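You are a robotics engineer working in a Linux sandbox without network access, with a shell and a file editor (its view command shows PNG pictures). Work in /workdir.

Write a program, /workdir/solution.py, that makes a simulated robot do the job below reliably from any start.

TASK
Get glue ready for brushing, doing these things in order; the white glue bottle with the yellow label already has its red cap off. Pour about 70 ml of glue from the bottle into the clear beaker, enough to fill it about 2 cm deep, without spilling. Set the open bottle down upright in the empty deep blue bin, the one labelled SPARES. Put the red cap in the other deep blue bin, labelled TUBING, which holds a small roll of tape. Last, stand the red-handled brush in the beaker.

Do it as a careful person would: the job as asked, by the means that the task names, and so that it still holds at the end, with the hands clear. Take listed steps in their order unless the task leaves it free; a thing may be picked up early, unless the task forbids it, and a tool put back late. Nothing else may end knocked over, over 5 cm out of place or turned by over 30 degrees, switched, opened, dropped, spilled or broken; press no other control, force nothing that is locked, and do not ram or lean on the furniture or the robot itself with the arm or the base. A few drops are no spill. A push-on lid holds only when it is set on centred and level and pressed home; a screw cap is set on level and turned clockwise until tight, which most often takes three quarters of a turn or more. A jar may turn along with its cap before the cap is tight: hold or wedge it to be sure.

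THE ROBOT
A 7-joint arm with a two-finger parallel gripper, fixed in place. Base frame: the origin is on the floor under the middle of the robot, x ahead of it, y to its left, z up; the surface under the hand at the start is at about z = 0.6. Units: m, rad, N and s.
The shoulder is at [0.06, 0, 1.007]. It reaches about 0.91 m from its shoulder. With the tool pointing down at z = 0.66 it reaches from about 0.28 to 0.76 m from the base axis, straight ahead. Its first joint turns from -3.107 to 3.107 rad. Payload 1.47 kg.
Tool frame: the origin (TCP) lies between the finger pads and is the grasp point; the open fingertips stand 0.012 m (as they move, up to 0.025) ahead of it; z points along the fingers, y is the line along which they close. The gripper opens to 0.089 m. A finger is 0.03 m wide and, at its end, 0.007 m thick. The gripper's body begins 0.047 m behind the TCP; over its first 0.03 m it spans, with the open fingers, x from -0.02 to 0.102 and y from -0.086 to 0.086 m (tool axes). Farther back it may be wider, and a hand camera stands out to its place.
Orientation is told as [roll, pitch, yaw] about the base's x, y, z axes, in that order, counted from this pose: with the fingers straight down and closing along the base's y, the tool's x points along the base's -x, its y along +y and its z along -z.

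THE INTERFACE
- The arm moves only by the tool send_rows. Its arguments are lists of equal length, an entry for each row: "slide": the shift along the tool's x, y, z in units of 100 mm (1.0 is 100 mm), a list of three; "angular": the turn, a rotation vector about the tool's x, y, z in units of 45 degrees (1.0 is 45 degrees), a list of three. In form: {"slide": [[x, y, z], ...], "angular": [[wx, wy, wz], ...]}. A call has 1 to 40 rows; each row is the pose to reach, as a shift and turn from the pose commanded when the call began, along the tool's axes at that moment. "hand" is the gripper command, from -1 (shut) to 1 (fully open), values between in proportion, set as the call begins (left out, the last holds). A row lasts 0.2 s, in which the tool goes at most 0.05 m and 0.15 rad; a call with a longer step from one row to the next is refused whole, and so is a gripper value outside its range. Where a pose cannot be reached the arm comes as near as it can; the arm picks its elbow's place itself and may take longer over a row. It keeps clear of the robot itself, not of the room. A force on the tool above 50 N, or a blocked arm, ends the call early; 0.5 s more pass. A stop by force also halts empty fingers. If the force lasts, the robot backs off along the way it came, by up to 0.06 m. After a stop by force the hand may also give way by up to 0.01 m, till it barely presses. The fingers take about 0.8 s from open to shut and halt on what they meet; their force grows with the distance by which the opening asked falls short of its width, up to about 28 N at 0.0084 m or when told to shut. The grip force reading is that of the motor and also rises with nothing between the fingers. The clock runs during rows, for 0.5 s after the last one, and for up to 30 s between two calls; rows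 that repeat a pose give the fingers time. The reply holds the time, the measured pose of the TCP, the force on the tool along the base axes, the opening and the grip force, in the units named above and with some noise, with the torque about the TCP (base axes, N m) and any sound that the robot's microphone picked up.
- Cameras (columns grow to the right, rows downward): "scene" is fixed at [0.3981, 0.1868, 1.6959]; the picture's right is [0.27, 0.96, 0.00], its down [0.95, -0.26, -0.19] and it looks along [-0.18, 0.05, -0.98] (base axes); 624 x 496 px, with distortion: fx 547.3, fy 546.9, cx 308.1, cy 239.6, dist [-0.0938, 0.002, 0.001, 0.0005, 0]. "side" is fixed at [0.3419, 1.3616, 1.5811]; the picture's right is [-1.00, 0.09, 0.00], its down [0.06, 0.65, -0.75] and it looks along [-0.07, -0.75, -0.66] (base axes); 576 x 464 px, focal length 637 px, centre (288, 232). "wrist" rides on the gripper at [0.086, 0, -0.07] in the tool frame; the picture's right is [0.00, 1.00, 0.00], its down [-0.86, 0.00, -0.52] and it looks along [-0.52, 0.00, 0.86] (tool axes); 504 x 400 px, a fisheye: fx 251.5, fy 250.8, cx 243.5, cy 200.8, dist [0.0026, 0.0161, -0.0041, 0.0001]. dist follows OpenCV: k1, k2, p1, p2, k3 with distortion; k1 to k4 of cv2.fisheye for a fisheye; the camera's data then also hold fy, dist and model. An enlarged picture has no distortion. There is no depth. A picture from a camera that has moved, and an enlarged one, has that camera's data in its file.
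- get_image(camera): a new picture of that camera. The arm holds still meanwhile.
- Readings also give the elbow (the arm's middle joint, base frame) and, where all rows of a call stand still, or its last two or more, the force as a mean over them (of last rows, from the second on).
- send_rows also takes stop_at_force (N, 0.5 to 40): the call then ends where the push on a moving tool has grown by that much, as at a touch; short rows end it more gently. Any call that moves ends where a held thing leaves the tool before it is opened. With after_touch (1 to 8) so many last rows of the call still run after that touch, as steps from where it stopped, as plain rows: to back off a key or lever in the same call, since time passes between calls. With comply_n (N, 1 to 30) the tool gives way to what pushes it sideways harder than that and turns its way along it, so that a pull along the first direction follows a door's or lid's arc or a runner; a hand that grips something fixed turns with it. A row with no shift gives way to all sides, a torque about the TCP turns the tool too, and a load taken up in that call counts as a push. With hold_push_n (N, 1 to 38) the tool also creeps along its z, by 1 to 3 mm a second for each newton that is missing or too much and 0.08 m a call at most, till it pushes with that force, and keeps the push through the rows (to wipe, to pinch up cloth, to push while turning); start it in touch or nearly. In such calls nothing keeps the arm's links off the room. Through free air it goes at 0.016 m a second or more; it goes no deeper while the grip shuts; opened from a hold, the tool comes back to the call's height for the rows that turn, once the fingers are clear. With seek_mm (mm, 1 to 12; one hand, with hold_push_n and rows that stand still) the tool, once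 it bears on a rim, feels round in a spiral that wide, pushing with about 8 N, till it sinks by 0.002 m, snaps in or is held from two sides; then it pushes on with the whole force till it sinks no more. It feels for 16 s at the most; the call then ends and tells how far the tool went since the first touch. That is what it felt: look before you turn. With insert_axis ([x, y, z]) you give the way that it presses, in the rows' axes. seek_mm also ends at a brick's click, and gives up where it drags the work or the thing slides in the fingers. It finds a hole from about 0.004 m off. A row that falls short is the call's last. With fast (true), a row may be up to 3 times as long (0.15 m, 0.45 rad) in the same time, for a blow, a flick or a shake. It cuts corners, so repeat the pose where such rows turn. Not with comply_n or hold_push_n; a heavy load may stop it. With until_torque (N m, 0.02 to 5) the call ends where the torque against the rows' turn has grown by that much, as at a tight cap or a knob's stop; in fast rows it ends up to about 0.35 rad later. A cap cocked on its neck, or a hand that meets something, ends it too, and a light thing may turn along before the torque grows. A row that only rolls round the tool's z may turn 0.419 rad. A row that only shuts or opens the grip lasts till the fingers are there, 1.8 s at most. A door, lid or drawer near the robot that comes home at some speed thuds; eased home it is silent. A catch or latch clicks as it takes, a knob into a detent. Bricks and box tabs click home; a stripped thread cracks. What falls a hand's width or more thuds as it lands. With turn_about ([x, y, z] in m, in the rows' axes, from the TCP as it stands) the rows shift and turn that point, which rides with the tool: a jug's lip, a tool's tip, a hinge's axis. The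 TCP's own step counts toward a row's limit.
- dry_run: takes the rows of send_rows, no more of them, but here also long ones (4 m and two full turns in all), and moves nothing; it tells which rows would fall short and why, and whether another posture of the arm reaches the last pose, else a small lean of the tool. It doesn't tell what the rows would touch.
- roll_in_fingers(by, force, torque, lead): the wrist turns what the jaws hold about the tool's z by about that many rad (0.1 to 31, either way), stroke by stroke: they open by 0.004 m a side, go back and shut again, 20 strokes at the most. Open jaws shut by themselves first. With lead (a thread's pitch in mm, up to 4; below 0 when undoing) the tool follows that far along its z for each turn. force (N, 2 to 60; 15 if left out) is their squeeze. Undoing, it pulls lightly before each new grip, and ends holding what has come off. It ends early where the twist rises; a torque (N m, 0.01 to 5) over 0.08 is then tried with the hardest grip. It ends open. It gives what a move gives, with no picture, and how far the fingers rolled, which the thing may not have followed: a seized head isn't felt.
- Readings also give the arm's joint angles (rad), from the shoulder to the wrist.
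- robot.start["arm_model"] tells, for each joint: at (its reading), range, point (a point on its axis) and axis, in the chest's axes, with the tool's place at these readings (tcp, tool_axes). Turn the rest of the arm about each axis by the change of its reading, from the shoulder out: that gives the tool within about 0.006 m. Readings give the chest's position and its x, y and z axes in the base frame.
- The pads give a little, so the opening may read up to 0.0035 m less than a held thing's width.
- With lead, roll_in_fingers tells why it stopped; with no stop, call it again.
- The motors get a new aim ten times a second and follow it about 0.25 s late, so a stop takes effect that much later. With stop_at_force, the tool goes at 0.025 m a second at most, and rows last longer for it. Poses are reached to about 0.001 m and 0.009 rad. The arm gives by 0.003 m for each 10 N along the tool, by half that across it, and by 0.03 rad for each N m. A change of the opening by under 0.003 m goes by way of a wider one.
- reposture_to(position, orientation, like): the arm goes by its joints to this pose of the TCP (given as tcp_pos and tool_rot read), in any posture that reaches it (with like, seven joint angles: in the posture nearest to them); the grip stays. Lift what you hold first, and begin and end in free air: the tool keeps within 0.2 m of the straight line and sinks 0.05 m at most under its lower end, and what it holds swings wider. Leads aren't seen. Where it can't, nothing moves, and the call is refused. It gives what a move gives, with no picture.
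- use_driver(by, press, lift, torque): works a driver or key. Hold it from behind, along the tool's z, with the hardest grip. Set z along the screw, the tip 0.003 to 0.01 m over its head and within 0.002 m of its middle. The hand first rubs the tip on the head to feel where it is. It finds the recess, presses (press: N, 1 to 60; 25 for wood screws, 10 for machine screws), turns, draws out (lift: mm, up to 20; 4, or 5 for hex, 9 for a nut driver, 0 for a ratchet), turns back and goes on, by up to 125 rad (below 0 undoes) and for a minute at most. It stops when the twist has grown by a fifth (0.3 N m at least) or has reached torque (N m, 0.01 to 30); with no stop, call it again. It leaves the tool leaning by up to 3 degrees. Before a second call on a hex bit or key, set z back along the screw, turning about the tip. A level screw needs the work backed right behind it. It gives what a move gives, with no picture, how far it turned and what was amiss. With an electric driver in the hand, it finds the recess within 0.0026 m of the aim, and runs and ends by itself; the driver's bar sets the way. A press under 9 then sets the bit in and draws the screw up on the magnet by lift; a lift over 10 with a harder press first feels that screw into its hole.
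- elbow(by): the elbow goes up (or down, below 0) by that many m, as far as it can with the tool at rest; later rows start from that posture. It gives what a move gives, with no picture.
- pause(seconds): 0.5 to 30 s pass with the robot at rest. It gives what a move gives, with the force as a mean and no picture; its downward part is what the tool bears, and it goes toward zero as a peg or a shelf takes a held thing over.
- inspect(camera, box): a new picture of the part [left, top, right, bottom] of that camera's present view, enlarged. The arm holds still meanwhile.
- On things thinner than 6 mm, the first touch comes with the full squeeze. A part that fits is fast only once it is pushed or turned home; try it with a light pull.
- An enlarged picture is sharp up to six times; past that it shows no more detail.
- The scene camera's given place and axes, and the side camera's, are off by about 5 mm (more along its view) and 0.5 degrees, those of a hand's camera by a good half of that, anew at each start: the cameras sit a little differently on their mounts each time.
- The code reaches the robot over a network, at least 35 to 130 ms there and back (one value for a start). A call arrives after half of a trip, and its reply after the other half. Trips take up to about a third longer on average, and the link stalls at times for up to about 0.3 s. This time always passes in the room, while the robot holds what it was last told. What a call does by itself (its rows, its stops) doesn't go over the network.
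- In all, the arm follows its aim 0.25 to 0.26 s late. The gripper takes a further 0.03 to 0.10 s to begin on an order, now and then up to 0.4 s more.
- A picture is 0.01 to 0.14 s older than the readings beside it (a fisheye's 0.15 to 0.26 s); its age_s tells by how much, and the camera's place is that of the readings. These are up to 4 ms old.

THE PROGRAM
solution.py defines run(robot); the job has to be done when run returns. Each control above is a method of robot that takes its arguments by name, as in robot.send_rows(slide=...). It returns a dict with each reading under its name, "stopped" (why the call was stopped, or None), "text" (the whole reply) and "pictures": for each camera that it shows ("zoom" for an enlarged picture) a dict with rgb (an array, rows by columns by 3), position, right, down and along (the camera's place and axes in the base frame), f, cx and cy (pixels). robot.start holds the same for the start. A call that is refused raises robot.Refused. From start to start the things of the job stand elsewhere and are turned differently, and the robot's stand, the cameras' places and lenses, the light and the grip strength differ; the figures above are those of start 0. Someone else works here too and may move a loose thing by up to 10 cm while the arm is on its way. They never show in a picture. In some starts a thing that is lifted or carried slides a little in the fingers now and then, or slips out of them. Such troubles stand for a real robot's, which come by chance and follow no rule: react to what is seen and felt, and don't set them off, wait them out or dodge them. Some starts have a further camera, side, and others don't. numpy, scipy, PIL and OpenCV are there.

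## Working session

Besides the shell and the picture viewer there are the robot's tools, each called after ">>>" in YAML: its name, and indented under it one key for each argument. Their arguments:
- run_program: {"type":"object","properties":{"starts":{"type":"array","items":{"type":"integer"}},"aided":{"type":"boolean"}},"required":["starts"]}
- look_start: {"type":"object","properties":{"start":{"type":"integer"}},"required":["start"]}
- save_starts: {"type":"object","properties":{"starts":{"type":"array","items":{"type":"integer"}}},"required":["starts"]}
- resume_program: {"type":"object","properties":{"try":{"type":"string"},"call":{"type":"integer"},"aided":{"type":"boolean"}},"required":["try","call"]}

Start 0 reads:
time: 0.0
tcp_pos: [0.0542, 0.5017, 0.9663]
tool_rot: [0.0, 0.0, 0.0]
force: [-0.5, 0.7, 0.1]
wrist_torque: [-0.04, 0.03, 0.0]
finger_gap: 0.0886
gripper_force: 0.0
joint angles: [1.569, 0.108, 0.012, 1.915, -0.002, 1.119, -1.559]
elbow: [0.0608, 0.0829, 1.2943]
chest position: [0.0, 0.0, 1.007]
chest axes: [[1.0, 0.0, 0.0], [0.0, 1.0, 0.0], [0.0, 0.0, 1.0]]
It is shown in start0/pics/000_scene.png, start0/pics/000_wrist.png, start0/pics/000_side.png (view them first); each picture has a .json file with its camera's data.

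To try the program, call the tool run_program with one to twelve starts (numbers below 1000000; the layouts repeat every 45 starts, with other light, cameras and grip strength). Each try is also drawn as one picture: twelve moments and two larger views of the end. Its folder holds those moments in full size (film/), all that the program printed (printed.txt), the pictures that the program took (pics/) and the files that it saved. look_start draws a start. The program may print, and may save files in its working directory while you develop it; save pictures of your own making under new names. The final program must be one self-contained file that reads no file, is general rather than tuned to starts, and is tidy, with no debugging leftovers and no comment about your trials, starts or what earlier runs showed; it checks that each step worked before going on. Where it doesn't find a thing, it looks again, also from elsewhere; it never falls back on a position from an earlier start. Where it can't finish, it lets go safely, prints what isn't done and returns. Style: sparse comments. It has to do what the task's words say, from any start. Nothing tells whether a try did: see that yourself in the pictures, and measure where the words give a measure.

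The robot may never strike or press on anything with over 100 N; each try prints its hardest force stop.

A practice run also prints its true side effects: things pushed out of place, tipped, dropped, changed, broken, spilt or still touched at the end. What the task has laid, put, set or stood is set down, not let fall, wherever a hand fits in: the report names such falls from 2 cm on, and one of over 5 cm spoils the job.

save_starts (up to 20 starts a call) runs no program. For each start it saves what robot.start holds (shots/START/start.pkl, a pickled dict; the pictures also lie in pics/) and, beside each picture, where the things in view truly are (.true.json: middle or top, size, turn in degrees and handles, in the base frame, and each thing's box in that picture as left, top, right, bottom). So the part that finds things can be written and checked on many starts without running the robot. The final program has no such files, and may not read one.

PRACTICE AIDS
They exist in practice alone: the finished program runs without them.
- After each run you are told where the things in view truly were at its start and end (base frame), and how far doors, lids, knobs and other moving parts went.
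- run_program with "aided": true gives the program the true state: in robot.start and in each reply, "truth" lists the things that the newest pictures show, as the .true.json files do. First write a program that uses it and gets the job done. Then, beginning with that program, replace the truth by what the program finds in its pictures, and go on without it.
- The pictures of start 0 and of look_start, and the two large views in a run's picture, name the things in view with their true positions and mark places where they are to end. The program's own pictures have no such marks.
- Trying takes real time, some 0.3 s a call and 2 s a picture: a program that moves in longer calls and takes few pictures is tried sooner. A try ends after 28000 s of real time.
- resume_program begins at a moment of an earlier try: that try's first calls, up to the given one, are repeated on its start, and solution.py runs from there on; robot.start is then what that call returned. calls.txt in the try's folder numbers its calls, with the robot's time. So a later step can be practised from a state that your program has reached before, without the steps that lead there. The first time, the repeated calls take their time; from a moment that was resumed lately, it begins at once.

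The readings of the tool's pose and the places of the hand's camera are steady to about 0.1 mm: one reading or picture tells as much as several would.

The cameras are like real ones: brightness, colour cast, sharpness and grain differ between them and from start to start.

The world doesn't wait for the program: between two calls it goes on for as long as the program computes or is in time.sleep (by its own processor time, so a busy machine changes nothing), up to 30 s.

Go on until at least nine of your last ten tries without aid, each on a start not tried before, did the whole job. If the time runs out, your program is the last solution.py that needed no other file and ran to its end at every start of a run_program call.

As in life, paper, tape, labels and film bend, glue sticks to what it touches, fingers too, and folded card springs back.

```bash
cd /workdir; ls -laR . | head -50; cat start0/pics/*.json; nproc; free -g; python3 -V; python3 -c "import cv2, scipy, numpy; print(cv2.__version__, scipy.__version__, numpy.__version__)"; pip list 2>/dev/null
```

```text
.:
total 16
drwxr-xr-x  4 agent agent 4096 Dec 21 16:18 .
drwxr-xr-x 22 root  root  4096 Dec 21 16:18 ..
drwxr-xr-x  2 agent agent 4096 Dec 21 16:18 pics
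drwxr-xr-x  3 agent agent 4096 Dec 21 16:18 start0

./pics:
total 8
drwxr-xr-x 2 agent agent 4096 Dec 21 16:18 .
drwxr-xr-x 4 agent agent 4096 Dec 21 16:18 ..

./start0:
total 12
drwxr-xr-x 3 agent agent 4096 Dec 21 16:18 .
drwxr-xr-x 4 agent agent 4096 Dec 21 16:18 ..
drwxr-xr-x 2 agent agent 4096 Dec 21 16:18 pics

./start0/pics:
total 1032
drwxr-xr-x 2 agent agent   4096 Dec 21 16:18 .
drwxr-xr-x 3 agent agent   4096 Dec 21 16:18 ..
-rw-r--r-- 1 agent agent    273 Jan  1  1970 000_scene.json
-rw-r--r-- 1 agent agent 395106 Jan  1  1970 000_scene.png
-rw-r--r-- 1 agent agent    198 Jan  1  1970 000_side.json
-rw-r--r-- 1 agent agent 359610 Jan  1  1970 000_side.png
-rw-r--r-- 1 agent agent    272 Jan  1  1970 000_wrist.json
-rw-r--r-- 1 agent agent 277854 Jan  1  1970 000_wrist.png
{"position": [0.3981, 0.1868, 1.6959], "right": [0.2676, 0.9635, 0.0], "down": [0.9458, -0.2626, -0.1911], "along": [-0.1841, 0.0511, -0.9816], "f": 547.3, "cx": 308.1, "cy": 239.6, "fy": 546.9, "dist": [-0.0938, 0.002, 0.001, 0.0005, 0], "model": "radial", "age_s": 0.101}{"position": [0.3419, 1.3616, 1.5811], "right": [-0.9955, 0.0945, 0.0], "down": [0.0621, 0.6536, -0.7543], "along": [-0.0713, -0.7509, -0.6565], "f": 637.4, "cx": 288.0, "cy": 232.0, "age_s": 0.095}{"position": [-0.0322, 0.5019, 1.0361], "right": [-0.0011, 1.0, 0.0003], "down": [0.8563, 0.0008, 0.5165], "along": [0.5165, 0.0008, -0.8563], "f": 251.5, "cx": 243.5, "cy": 200.8, "fy": 250.8, "dist": [0.0026, 0.0161, -0.0041, 0.0001], "model": "fisheye", "age_s": 0.203}2
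               total        used        free      shared  buff/cache   available
Mem:               3           0           3           0           0           3
Swap:              0           0           0
Python 3.13.15
4.12.0 1.16.1 2.3.5
```

View /workdir/start0/pics/000_scene.png

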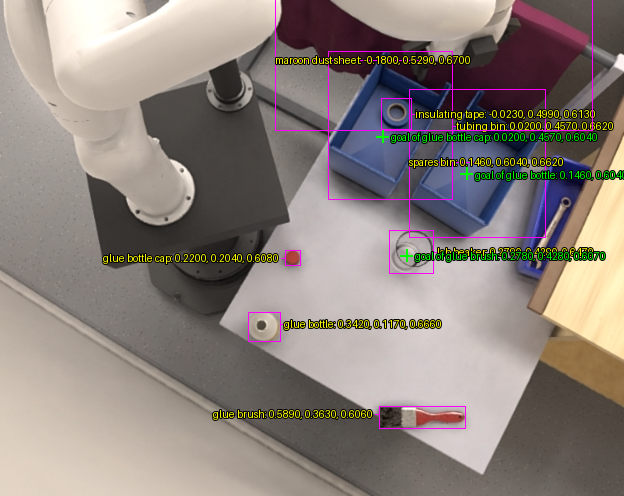

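View /workdir/start0/pics/000_wrist.png

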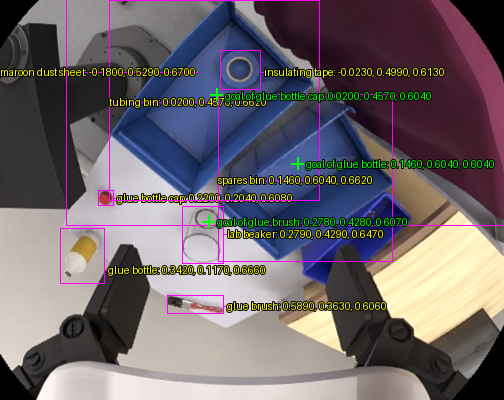

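View /workdir/start0/pics/000_side.png

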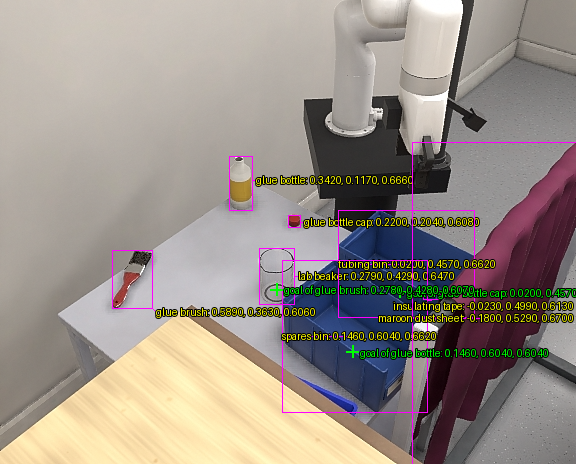

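>>> save_starts:
  starts: [0,1,2,3,4,5,6,7,8,9,10,11,12,13,14,15,16,17,18,19]

```text
shots/0: start.pkl, pics/000_scene.true.json, pics/000_wrist.true.json, pics/000_side.true.json
shots/1: start.pkl, pics/000_scene.true.json, pics/000_wrist.true.json, pics/000_side.true.json
shots/2: start.pkl, pics/000_scene.true.json, pics/000_wrist.true.json, pics/000_side.true.json
shots/3: start.pkl, pics/000_scene.true.json, pics/000_wrist.true.json, pics/000_side.true.json
shots/4: start.pkl, pics/000_scene.true.json, pics/000_wrist.true.json, pics/000_side.true.json
shots/5: start.pkl, pics/000_scene.true.json, pics/000_wrist.true.json, pics/000_side.true.json
shots/6: start.pkl, pics/000_scene.true.json, pics/000_wrist.true.json, pics/000_side.true.json
shots/7: start.pkl, pics/000_scene.true.json, pics/000_wrist.true.json, pics/000_side.true.json
shots/8: start.pkl, pics/000_scene.true.json, pics/000_wrist.true.json, pics/000_side.true.json
shots/9: start.pkl, pics/000_scene.true.json, pics/000_wrist.true.json, pics/000_side.true.json
shots/10: start.pkl, pics/000_scene.true.json, pics/000_wrist.true.json, pics/000_side.true.json
shots/11: start.pkl, pics/000_scene.true.json, pics/000_wrist.true.json, pics/000_side.true.json
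shots/12: start.pkl, pics/000_scene.true.json, pics/000_wrist.true.json, pics/000_side.true.json
shots/13: start.pkl, pics/000_scene.true.json, pics/000_wrist.true.json, pics/000_side.true.json
shots/14: start.pkl, pics/000_scene.true.json, pics/000_wrist.true.json, pics/000_side.true.json
shots/15: start.pkl, pics/000_scene.true.json, pics/000_wrist.true.json, pics/000_side.true.json
shots/16: start.pkl, pics/000_scene.true.json, pics/000_wrist.true.json, pics/000_side.true.json
shots/17: start.pkl, pics/000_scene.true.json, pics/000_wrist.true.json, pics/000_side.true.json
shots/18: start.pkl, pics/000_scene.true.json, pics/000_wrist.true.json, pics/000_side.true.json
shots/19: start.pkl, pics/000_scene.true.json, pics/000_wrist.true.json, pics/000_side.true.json
```

```bash
cd /workdir; ls shots/0 shots/0/pics; cat shots/0/pics/000_scene.true.json; echo; python3 -c "
import pickle
s=pickle.load(open('shots/0/start.pkl','rb'))
for k,v in s.items():
    if k=='pictures':
        for c,p in v.items(): print(c,{a:(b.shape if a=='rgb' else b) for a,b in p.items()})
    else: print(k,v)
"
```

```text
shots/0:
pics
start.pkl

shots/0/pics:
000_scene.json
000_scene.png
000_scene.true.json
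000_side.json
000_side.png
000_side.true.json
000_wrist.json
000_wrist.png
000_wrist.true.json
{"time_s": 0.0, "things": [{"name": "glue bottle", "centre": [0.342, 0.117, 0.666], "size": [0.052, 0.052, 0.132], "yaw": 20.0, "tilt": 0, "foot_top_z": [0.6, 0.732], "box": [248, 312, 280, 341]}, {"name": "lab beaker", "centre": [0.279, 0.429, 0.647], "size": [0.075, 0.071, 0.095], "yaw": -130.0, "tilt": 0, "foot_top_z": [0.6, 0.695], "box": [389, 230, 433, 273]}, {"name": "shelf bin", "top": [0.146, 0.604, 0.604], "size": [0.136, 0.221], "yaw": -139.0}, {"name": "glue bottle cap", "centre": [0.22, 0.204, 0.608], "size": [0.029, 0.028, 0.016], "yaw": -135.0, "tilt": 0, "foot_top_z": [0.6, 0.616], "box": [285, 250, 300, 265]}, {"name": "shelf bin", "top": [0.02, 0.457, 0.604], "size": [0.136, 0.221], "yaw": -135.0}, {"name": "glue brush", "centre": [0.589, 0.363, 0.606], "size": [0.165, 0.038, 0.012], "yaw": -106.0, "tilt": 0, "foot_top_z": [0.6, 0.613], "handles": [[0.602, 0.409, 0.606]], "box": [379, 406, 465, 428]}, {"name": "tubing bin", "centre": [0.02, 0.457, 0.662], "size": [0.15, 0.235, 0.125], "yaw": -135.0, "tilt": 0, "foot_top_z": [0.6, 0.725], "handles": [[-0.061, 0.538, 0.665]], "box": [328, 51, 452, 199]}, {"name": "spares bin", "centre": [0.146, 0.604, 0.662], "size": [0.15, 0.235, 0.125], "yaw": -139.0, "tilt": 0, "foot_top_z": [0.6, 0.725], "handles": [[0.071, 0.69, 0.665]], "box": [409, 89, 545, 237]}, {"name": "insulating tape", "centre": [-0.023, 0.499, 0.613], "size": [0.062, 0.062, 0.019], "yaw": -135.0, "tilt": 0, "foot_top_z": [0.604, 0.623], "box": [381, 98, 411, 129]}, {"name": "maroon dust sheet", "centre": [-0.18, 0.529, 0.67], "corners": [[-0.398, 0.266, 0.518], [0.074, 0.742, 0.632], [0.029, 0.783, 0.657], [-0.424, 0.305, 0.88]], "top_z": 0.918, "box":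 [275, -10, 592, 130]}]}
stopped None
text time: 0.0
tcp_pos: [0.0542, 0.5017, 0.9663]
tool_rot: [0.0, 0.0, 0.0]
force: [-0.5, 0.7, 0.1]
wrist_torque: [-0.04, 0.03, 0.0]
finger_gap: 0.0886
gripper_force: 0.0
joint angles: [1.569, 0.108, 0.012, 1.915, -0.002, 1.119, -1.559]
elbow: [0.0608, 0.0829, 1.2943]
chest position: [0.0, 0.0, 1.007]
chest axes: [[1.0, 0.0, 0.0], [0.0, 1.0, 0.0], [0.0, 0.0, 1.0]]
time 0.0
tcp_pos [0.0542, 0.5017, 0.9663]
tool_rot [0.0, 0.0, 0.0]
force [-0.5, 0.7, 0.1]
wrist_torque [-0.04, 0.03, 0.0]
finger_gap 0.0886
gripper_force 0.0
joint angles [1.569, 0.108, 0.012, 1.915, -0.002, 1.119, -1.559]
elbow [0.0608, 0.0829, 1.2943]
chest position [0.0, 0.0, 1.007]
chest axes [[1.0, 0.0, 0.0], [0.0, 1.0, 0.0], [0.0, 0.0, 1.0]]
scene {'position': array([0.3981, 0.1868, 1.6959]), 'right': array([0.2676, 0.9635, 0.    ]), 'down': array([ 0.9458, -0.2626, -0.1911]), 'along': array([-0.1841,  0.0511, -0.9816]), 'f': 547.3, 'cx': 308.1, 'cy': 239.6, 'fy': 546.9, 'dist': array([-0.0938,  0.002 ,  0.001 ,  0.0005,  0.    ]), 'model': 'radial', 'age_s': 0.101, 'rgb': (496, 624, 3)}
wrist {'position': array([-0.0322,  0.5019,  1.0361]), 'right': array([-1.1e-03,  1.0e+00,  3.0e-04]), 'down': array([8.563e-01, 8.000e-04, 5.165e-01]), 'along': array([ 5.165e-01,  8.000e-04, -8.563e-01]), 'f': 251.5, 'cx': 243.5, 'cy': 200.8, 'fy': 250.8, 'dist': array([ 0.0026,  0.0161, -0.0041,  0.0001]), 'model': 'fisheye', 'age_s': 0.203, 'rgb': (400, 504, 3)}
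side {'position': array([0.3419, 1.3616, 1.5811]), 'right': array([-0.9955,  0.0945,  0.    ]), 'down': array([ 0.0621,  0.6536, -0.7543]), 'along': array([-0.0713, -0.7509, -0.6565]), 'f': 637.4, 'cx': 288.0, 'cy': 232.0, 'age_s': 0.095, 'rgb': (464, 576, 3)}
arm_model {'at': [1.56975, 0.10751, 0.01309, 1.9148, -0.00105, 1.11876, -1.55858], 'range': [[-3.05433, 3.05433], [-2.02458, 2.05949], [-3.05433, 3.05433], [-0.05236, 3.15905], [-3.05433, 3.05433], [-1.65806, 3.10669], [-3.05433, 3.05433]], 'point': [[0.06, 0.0, 0.0], [0.06, 0.0, 0.0], [0.06, 0.0314, 0.2913], [0.0594, 0.0836, 0.2857], [0.0552, 0.4256, 0.206], [0.0552, 0.4256, 0.206], [0.0542, 0.5016, 0.109]], 'axis': [[0.0, 0.0, 1.0], [-1.0, 0.001, 0.0], [0.0001, 0.1072, 0.9942], [-0.9999, -0.0119, 0.0014], [-0.0113, 0.8997, -0.4363], [-0.9999, -0.0124, 0.0004], [-0.0004, 0.0006, -1.0]], 'slides': [False, False, False, False, False, False, False], 'tcp': [0.0542, 0.5017, -0.0408], 'tool_axes': [[-1.0, -0.0002, 0.0004], [-0.0002, 1.0, 0.0006], [-0.0004, 0.0006, -1.0]]}
```

```bash
cd /workdir; mkdir -p tmp; cat > tmp/mont.py <<'E'
import sys,pickle,numpy as np,cv2
def mont(ids,cam,out,cols=3,sc=1.0):
    ims=[]
    for i in ids:
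        s=pickle.load(open(f'shots/{i}/start.pkl','rb'))
        if cam not in s['pictures']: im=np.zeros((496,624,3),np.uint8)
        else: im=s['pictures'][cam]['rgb'][:,:,::-1].copy()
        im=cv2.resize(im,(int(624*sc),int(496*sc)))
        cv2.putText(im,str(i),(5,25),0,0.8,(0,255,0),2); ims.append(im)
    while len(ims)%cols: ims.append(ims[0]*0)
    cv2.imwrite(out,np.vstack([np.hstack(ims[k:k+cols]) for k in range(0,len(ims),cols)]))
if __name__=='__main__':
    mont(range(0,9),'scene','tmp/m1.png'); mont(range(9,18),'scene','tmp/m2.png');mont(range(0,9),'wrist','tmp/m3.png');mont(range(0,9),'side','tmp/m4.png')
E
python3 tmp/mont.py
python3 - <<'E'
import pickle,json,numpy as np
for i in range(20):
    s=pickle.load(open(f'/workdir/shots/{i}/start.pkl','rb'))
    print(i,s['tcp_pos'],s['tool_rot'],s['chest position'],s['arm_model']['point'][0],list(s['pictures']),s['pictures']['scene']['position'],s['pictures']['scene']['rgb'].shape,s['pictures']['scene']['f'],s['pictures']['wrist']['rgb'].shape,s['pictures']['wrist']['f'],s['pictures']['wrist'].get('model'))
    T={}
    for c in s['pictures']:
        for t in json.load(open(f'/workdir/shots/{i}/pics/000_{c}.true.json'))['things']:
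            if 'centre' in t: T[t['name']]=t
    for n,t in T.items(): print('     ',n,t['centre'],t.get('size'),t.get('yaw'),'r=%.2f'%np.hypot(*t['centre'][:2]))
E
```

```text
0 [0.0542, 0.5017, 0.9663] [0.0, 0.0, 0.0] [0.0, 0.0, 1.007] [0.06, 0.0, 0.0] ['scene', 'wrist', 'side'] [0.3981 0.1868 1.6959] (496, 624, 3) 547.3 (400, 504, 3) 251.5 fisheye
      glue bottle [0.342, 0.117, 0.666] [0.052, 0.052, 0.132] 20.0 r=0.36
      lab beaker [0.279, 0.429, 0.647] [0.075, 0.071, 0.095] -130.0 r=0.51
      glue bottle cap [0.22, 0.204, 0.608] [0.029, 0.028, 0.016] -135.0 r=0.30
      glue brush [0.589, 0.363, 0.606] [0.165, 0.038, 0.012] -106.0 r=0.69
      tubing bin [0.02, 0.457, 0.662] [0.15, 0.235, 0.125] -135.0 r=0.46
      spares bin [0.146, 0.604, 0.662] [0.15, 0.235, 0.125] -139.0 r=0.62
      insulating tape [-0.023, 0.499, 0.613] [0.062, 0.062, 0.019] -135.0 r=0.50
      maroon dust sheet [-0.18, 0.529, 0.67] None None r=0.56
1 [0.4547, 0.2802, 0.9863] [0.0, 0.0, 0.0] [0.0001, 0.0001, 1.0072] [0.06, 0.0, 0.0] ['scene', 'wrist', 'side'] [1.600e-03 4.159e-01 1.637e+00] (496, 624, 3) 535.1 (400, 504, 3) 251.5 fisheye
      glue bottle [0.398, 0.35, 0.666] [0.052, 0.052, 0.132] 158.0 r=0.53
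      lab beaker [0.592, 0.361, 0.647] [0.075, 0.071, 0.095] -20.0 r=0.69
      glue bottle cap [0.412, 0.154, 0.608] [0.029, 0.028, 0.016] -135.0 r=0.44
      glue brush [0.616, 0.538, 0.606] [0.165, 0.038, 0.012] -141.0 r=0.82
      tubing bin [0.212, 0.406, 0.662] [0.15, 0.235, 0.125] -135.0 r=0.46
2 [0.4878, 0.2167, 0.9299] [0.0, 0.0, 0.0] [-0.0, -0.0001, 1.007] [0.06, 0.0, 0.0] ['scene', 'wrist', 'side'] [0.4886 0.6612 1.6311] (496, 624, 3) 488.0 (400, 504, 3) 251.5 fisheye
      glue bottle [0.487, 0.22, 0.666] [0.052, 0.052, 0.132] -74.0 r=0.53
      lab beaker [0.455, 0.535, 0.647] [0.075, 0.071, 0.095] 169.0 r=0.70
      glue bottle cap [0.302, 0.193, 0.608] [0.029, 0.028, 0.016] -135.0 r=0.36
      glue brush [0.625, 0.44, 0.606] [0.165, 0.038, 0.012] -85.0 r=0.76
3 [0.4601, 0.0496, 0.9893] [0.0, 0.0, 0.0] [0.0001, 0.0001, 1.0071] [0.06, 0.0, 0.0] ['scene', 'wrist', 'side'] [0.5546 0.138  1.6415] (496, 624, 3) 498.5 (400, 504, 3) 251.5 fisheye
      glue bottle [0.379, 0.192, 0.666] [0.052, 0.052, 0.132] -152.0 r=0.42
      lab beaker [0.567, 0.641, 0.647] [0.075, 0.071, 0.095] 5.0 r=0.86
      glue bottle cap [0.332, 0.233, 0.608] [0.029, 0.028, 0.016] -135.0 r=0.41
      glue brush [0.625, 0.44, 0.606] [0.165, 0.038, 0.012] 29.0 r=0.76
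4 [0.4053, 0.227, 0.9391] [0.0, 0.0, 0.0] [0.0001, 0.0002, 1.0068] [0.06, 0.0, 0.0] ['scene', 'wrist', 'side'] [0.0845 0.3811 1.6826] (496, 624, 3) 587.0 (400, 504, 3) 251.5 fisheye
      glue bottle [0.123, 0.352, 0.666] [0.052, 0.052, 0.132] 112.0 r=0.37
      lab beaker [0.348, 0.263, 0.647] [0.075, 0.071, 0.095] -109.0 r=0.44
      glue bottle cap [0.242, 0.253, 0.608] [0.029, 0.028, 0.016] -135.0 r=0.35
      glue brush [0.517, 0.459, 0.606] [0.165, 0.038, 0.012] 74.0 r=0.69
5 [0.0581, 0.4963, 0.9927] [0.0, 0.0, 0.0] [0.0, 0.0001, 1.007] [0.06, 0.0, 0.0] ['scene', 'wrist', 'side'] [0.1545 0.7514 1.63  ] (496, 624, 3) 524.8 (400, 504, 3) 251.5 fisheye
      glue bottle [0.264, 0.357, 0.666] [0.052, 0.052, 0.132] 5.0 r=0.44
      lab beaker [0.473, 0.443, 0.647] [0.075, 0.071, 0.095] 129.0 r=0.65
      glue bottle cap [0.293, 0.273, 0.608] [0.029, 0.028, 0.016] -135.0 r=0.40
      glue brush [0.581, 0.516, 0.606] [0.165, 0.038, 0.012] -21.0 r=0.78
      tubing bin [0.093, 0.525, 0.662] [0.15, 0.235, 0.125] -135.0 r=0.53
      insulating tape [0.05, 0.568, 0.613] [0.062, 0.062, 0.019] -135.0 r=0.57
      maroon dust sheet [-0.145, 0.635, 0.67] None None r=0.65
      spares bin [0.277, 0.617, 0.662] [0.15, 0.235, 0.125] 28.0 r=0.68
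6 [0.1668, 0.4321, 0.9805] [0.0, 0.0, 0.0] [0.0001, -0.0002, 1.007] [0.06, 0.0, 0.0] ['scene', 'wrist', 'side'] [0.3817 0.5152 2.0059] (496, 624, 3) 621.8 (400, 504, 3) 251.5 fisheye
      glue bottle [0.357, 0.465, 0.666] [0.052, 0.052, 0.132] -147.0 r=0.59
      lab beaker [0.51, 0.452, 0.647] [0.075, 0.071, 0.095] 169.0 r=0.68
      glue bottle cap [0.33, 0.236, 0.608] [0.029, 0.028, 0.016] -135.0 r=0.41
      glue brush [0.444, 0.556, 0.606] [0.165, 0.038, 0.012] -135.0 r=0.71
      tubing bin [0.13, 0.488, 0.662] [0.15, 0.235, 0.125] -135.0 r=0.51
      insulating tape [0.088, 0.53, 0.613] [0.062, 0.062, 0.019] -135.0 r=0.54
      spares bin [0.27, 0.622, 0.662] [0.15, 0.235, 0.125] 42.0 r=0.68
7 [0.3703, 0.1276, 1.0266] [0.0, 0.0, 0.001] [0.0002, -0.0001, 1.007] [0.06, 0.0, 0.0] ['scene', 'wrist', 'side'] [ 0.54   -0.1011  2.0361] (496, 624, 3) 621.8 (400, 504, 3) 251.5 fisheye
      glue bottle [0.333, -0.114, 0.666] [0.052, 0.052, 0.132] -166.0 r=0.35
      lab beaker [0.518, 0.063, 0.647] [0.075, 0.071, 0.095] 58.0 r=0.52
      glue bottle cap [0.3, -0.029, 0.608] [0.029, 0.028, 0.016] 180.0 r=0.30
      glue brush [0.689, -0.035, 0.606] [0.165, 0.038, 0.012] 10.0 r=0.69
      tubing bin [0.337, 0.291, 0.662] [0.15, 0.235, 0.125] 180.0 r=0.45
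8 [0.4624, 0.0213, 1.0138] [0.0, 0.0, 0.002] [0.0002, 0.0001, 1.007] [0.06, 0.0, 0.0] ['scene', 'wrist', 'side'] [0.4317 0.2357 1.6989] (496, 624, 3) 591.4 (400, 504, 3) 251.5 fisheye
      glue bottle [0.426, 0.219, 0.666] [0.052, 0.052, 0.132] -11.0 r=0.48
      lab beaker [0.37, 0.341, 0.647] [0.075, 0.071, 0.095] -125.0 r=0.50
      glue bottle cap [0.287, 0.208, 0.608] [0.029, 0.028, 0.016] -135.0 r=0.35
      glue brush [0.597, 0.415, 0.606] [0.165, 0.038, 0.012] 82.0 r=0.73
9 [0.1106, 0.3639, 0.9409] [0.0, 0.0, 0.0] [-0.0001, 0.0003, 1.0069] [0.06, 0.0, 0.0] ['scene', 'wrist', 'side'] [0.3766 0.249  1.6897] (496, 624, 3) 540.7 (400, 504, 3) 251.5 fisheye
      glue bottle [0.23, 0.256, 0.666] [0.052, 0.052, 0.132] 39.0 r=0.34
      lab beaker [0.345, 0.371, 0.647] [0.075, 0.071, 0.095] 16.0 r=0.51
      glue bottle cap [0.265, 0.166, 0.608] [0.029, 0.028, 0.016] -135.0 r=0.31
      glue brush [0.553, 0.539, 0.606] [0.165, 0.038, 0.012] -54.0 r=0.77
      tubing bin [0.065, 0.419, 0.662] [0.15, 0.235, 0.125] -135.0 r=0.42
      insulating tape [0.023, 0.461, 0.613] [0.062, 0.062, 0.019] -135.0 r=0.46
      spares bin [0.194, 0.573, 0.662] [0.15, 0.235, 0.125] -132.0 r=0.60
10 [0.0343, 0.5127, 1.017] [0.0, 0.0, 0.0] [-0.0001, -0.0, 1.0071] [0.06, 0.0, 0.0] ['scene', 'wrist', 'side'] [0.4211 0.4353 1.6909] (496, 624, 3) 498.3 (400, 504, 3) 251.5 fisheye
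      glue bottle [0.443, 0.473, 0.666] [0.052, 0.052, 0.132] 158.0 r=0.65
      lab beaker [0.337, 0.532, 0.647] [0.075, 0.071, 0.095] -131.0 r=0.63
      glue bottle cap [0.252, 0.243, 0.608] [0.029, 0.028, 0.016] -135.0 r=0.35
      glue brush [0.569, 0.501, 0.606] [0.165, 0.038, 0.012] 116.0 r=0.76
      tubing bin [0.052, 0.495, 0.662] [0.15, 0.235, 0.125] -135.0 r=0.50
      insulating tape [0.01, 0.537, 0.613] [0.062, 0.062, 0.019] -135.0 r=0.54
      spares bin [0.165, 0.644, 0.662] [0.15, 0.235, 0.125] 54.0 r=0.66
      maroon dust sheet [-0.18, 0.599, 0.67] None None r=0.63
11 [-0.0042, 0.433, 0.9322] [0.0, 0.0, 0.0] [-0.0001, 0.0, 1.0069] [0.06, 0.0, 0.0] ['scene', 'wrist', 'side'] [0.2108 0.268  1.7024] (496, 624, 3) 531.9 (400, 504, 3) 251.5 fisheye
      glue bottle [0.426, 0.188, 0.666] [0.052, 0.052, 0.132] -111.0 r=0.47
      lab beaker [0.234, 0.323, 0.647] [0.075, 0.071, 0.095] 56.0 r=0.40
      glue bottle cap [0.305, 0.19, 0.608] [0.029, 0.028, 0.016] -135.0 r=0.36
      glue brush [0.58, 0.426, 0.606] [0.165, 0.038, 0.012] -14.0 r=0.72
      tubing bin [0.105, 0.443, 0.662] [0.15, 0.235, 0.125] -135.0 r=0.46
      insulating tape [0.062, 0.485, 0.613] [0.062, 0.062, 0.019] -135.0 r=0.49
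      maroon dust sheet [-0.145, 0.564, 0.67] None None r=0.58
      spares bin [0.254, 0.582, 0.662] [0.15, 0.235, 0.125] 62.0 r=0.64
12 [0.2679, 0.3425, 1.0139] [0.0, 0.0, 0.0] [0.0002, -0.0001, 1.0069] [0.06, 0.0, 0.0] ['scene', 'wrist', 'side'] [0.4312 0.4762 1.6907] (496, 624, 3) 502.9 (400, 504, 3) 251.5 fisheye
      glue bottle [0.343, -0.085, 0.666] [0.052, 0.052, 0.132] -52.0 r=0.35
      lab beaker [0.318, 0.127, 0.647] [0.075, 0.071, 0.095] 103.0 r=0.34
      glue bottle cap [0.3, 0.044, 0.608] [0.029, 0.028, 0.016] 180.0 r=0.30
      glue brush [0.786, -0.091, 0.606] [0.165, 0.038, 0.012] 54.0 r=0.79
      tubing bin [0.337, 0.364, 0.662] [0.15, 0.235, 0.125] 180.0 r=0.50
      maroon dust sheet [0.247, 0.551, 0.67] None None r=0.60
      insulating tape [0.337, 0.424, 0.613] [0.062, 0.062, 0.019] 180.0 r=0.54
      spares bin [0.507, 0.364, 0.662] [0.15, 0.235, 0.125] 180.0 r=0.62
13 [0.4536, 0.0921, 0.9701] [0.0, 0.0, 0.0] [0.0001, -0.0002, 1.0072] [0.06, 0.0, 0.0] ['scene', 'wrist', 'side'] [0.1785 0.3695 1.7048] (496, 624, 3) 566.2 (400, 504, 3) 251.5 fisheye
      glue bottle [0.3, 0.282, 0.666] [0.052, 0.052, 0.132] -62.0 r=0.41
      lab beaker [0.47, 0.404, 0.647] [0.075, 0.071, 0.095] -166.0 r=0.62
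      glue bottle cap [0.389, 0.177, 0.608] [0.029, 0.028, 0.016] -135.0 r=0.43
      glue brush [0.652, 0.57, 0.606] [0.165, 0.038, 0.012] -157.0 r=0.87
14 [0.2069, 0.4498, 1.0361] [0.0, 0.0, 0.0] [-0.0001, -0.0001, 1.0071] [0.06, 0.0, 0.0] ['scene', 'wrist', 'side'] [0.5262 0.8027 1.9395] (496, 624, 3) 621.8 (400, 504, 3) 251.5 fisheye
      glue bottle [0.262, 0.373, 0.666] [0.052, 0.052, 0.132] 41.0 r=0.46
      lab beaker [0.542, 0.53, 0.647] [0.075, 0.071, 0.095] -8.0 r=0.76
      glue bottle cap [0.28, 0.215, 0.608] [0.029, 0.028, 0.016] -135.0 r=0.35
      glue brush [0.423, 0.31, 0.606] [0.165, 0.038, 0.012] 45.0 r=0.52
      tubing bin [0.08, 0.467, 0.662] [0.15, 0.235, 0.125] -135.0 r=0.47
      spares bin [0.2, 0.588, 0.662] [0.15, 0.235, 0.125] -135.0 r=0.62
15 [0.5276, 0.0841, 0.9337] [0.0, -0.002, 0.0] [0.0, -0.0001, 1.0072] [0.06, 0.0, 0.0] ['scene', 'wrist', 'side'] [0.3863 0.1069 1.6569] (496, 624, 3) 616.0 (400, 504, 3) 251.5 fisheye
      glue bottle [0.329, 0.289, 0.666] [0.052, 0.052, 0.132] -166.0 r=0.44
      lab beaker [0.551, 0.34, 0.647] [0.075, 0.071, 0.095] -40.0 r=0.65
      glue bottle cap [0.4, 0.166, 0.608] [0.029, 0.028, 0.016] -135.0 r=0.43
      glue brush [0.626, 0.484, 0.606] [0.165, 0.038, 0.012] -43.0 r=0.79
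16 [0.3369, 0.246, 0.9436] [0.0, 0.0, 0.0] [-0.0002, -0.0, 1.0069] [0.06, 0.0, 0.0] ['scene', 'wrist', 'side'] [0.245  0.4734 1.6918] (496, 624, 3) 528.6 (400, 504, 3) 251.5 fisheye
      glue bottle [0.346, 0.329, 0.666] [0.052, 0.052, 0.132] -132.0 r=0.48
      lab beaker [0.272, 0.427, 0.647] [0.075, 0.071, 0.095] 63.0 r=0.51
      glue bottle cap [0.264, 0.165, 0.608] [0.029, 0.028, 0.016] -135.0 r=0.31
      glue brush [0.474, 0.442, 0.606] [0.165, 0.038, 0.012] 142.0 r=0.65
      tubing bin [0.064, 0.417, 0.662] [0.15, 0.235, 0.125] -135.0 r=0.42
17 [0.4445, 0.1296, 0.9915] [0.0, 0.0, 0.0] [0.0001, 0.0, 1.0068] [0.06, 0.0, 0.0] ['scene', 'wrist', 'side'] [0.0251 0.2501 1.6643] (496, 624, 3) 442.8 (400, 504, 3) 251.5 fisheye
      glue bottle [0.431, 0.284, 0.666] [0.052, 0.052, 0.132] 88.0 r=0.52
      lab beaker [0.544, 0.342, 0.647] [0.075, 0.071, 0.095] 60.0 r=0.64
      glue bottle cap [0.263, 0.232, 0.608] [0.029, 0.028, 0.016] -135.0 r=0.35
      glue brush [0.586, 0.544, 0.606] [0.165, 0.038, 0.012] -175.0 r=0.80
18 [0.4547, -0.0873, 0.9718] [0.0, 0.0, 0.0] [-0.0001, -0.0001, 1.0071] [0.06, 0.0, 0.0] ['scene', 'wrist', 'side'] [0.3882 0.2608 1.6791] (496, 624, 3) 502.3 (400, 504, 3) 251.5 fisheye
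      glue bottle [0.332, 0.038, 0.666] [0.052, 0.052, 0.132] 88.0 r=0.33
      lab beaker [0.448, -0.135, 0.647] [0.075, 0.071, 0.095] 164.0 r=0.47
      glue bottle cap [0.3, -0.021, 0.608] [0.029, 0.028, 0.016] 180.0 r=0.30
      glue brush [0.608, 0.116, 0.606] [0.165, 0.038, 0.012] 174.0 r=0.62
19 [0.4165, 0.1387, 1.0362] [0.0, 0.0, 0.0] [-0.0, 0.0001, 1.007] [0.06, 0.0, 0.0] ['scene', 'wrist', 'side'] [0.2242 0.7532 1.6443] (496, 624, 3) 477.2 (400, 504, 3) 251.5 fisheye
      glue bottle [0.251, 0.349, 0.666] [0.052, 0.052, 0.132] -28.0 r=0.43
      lab beaker [0.626, 0.468, 0.647] [0.075, 0.071, 0.095] -95.0 r=0.78
      glue bottle cap [0.251, 0.244, 0.608] [0.029, 0.028, 0.016] -135.0 r=0.35
      glue brush [0.503, 0.345, 0.606] [0.165, 0.038, 0.012] -111.0 r=0.61
```

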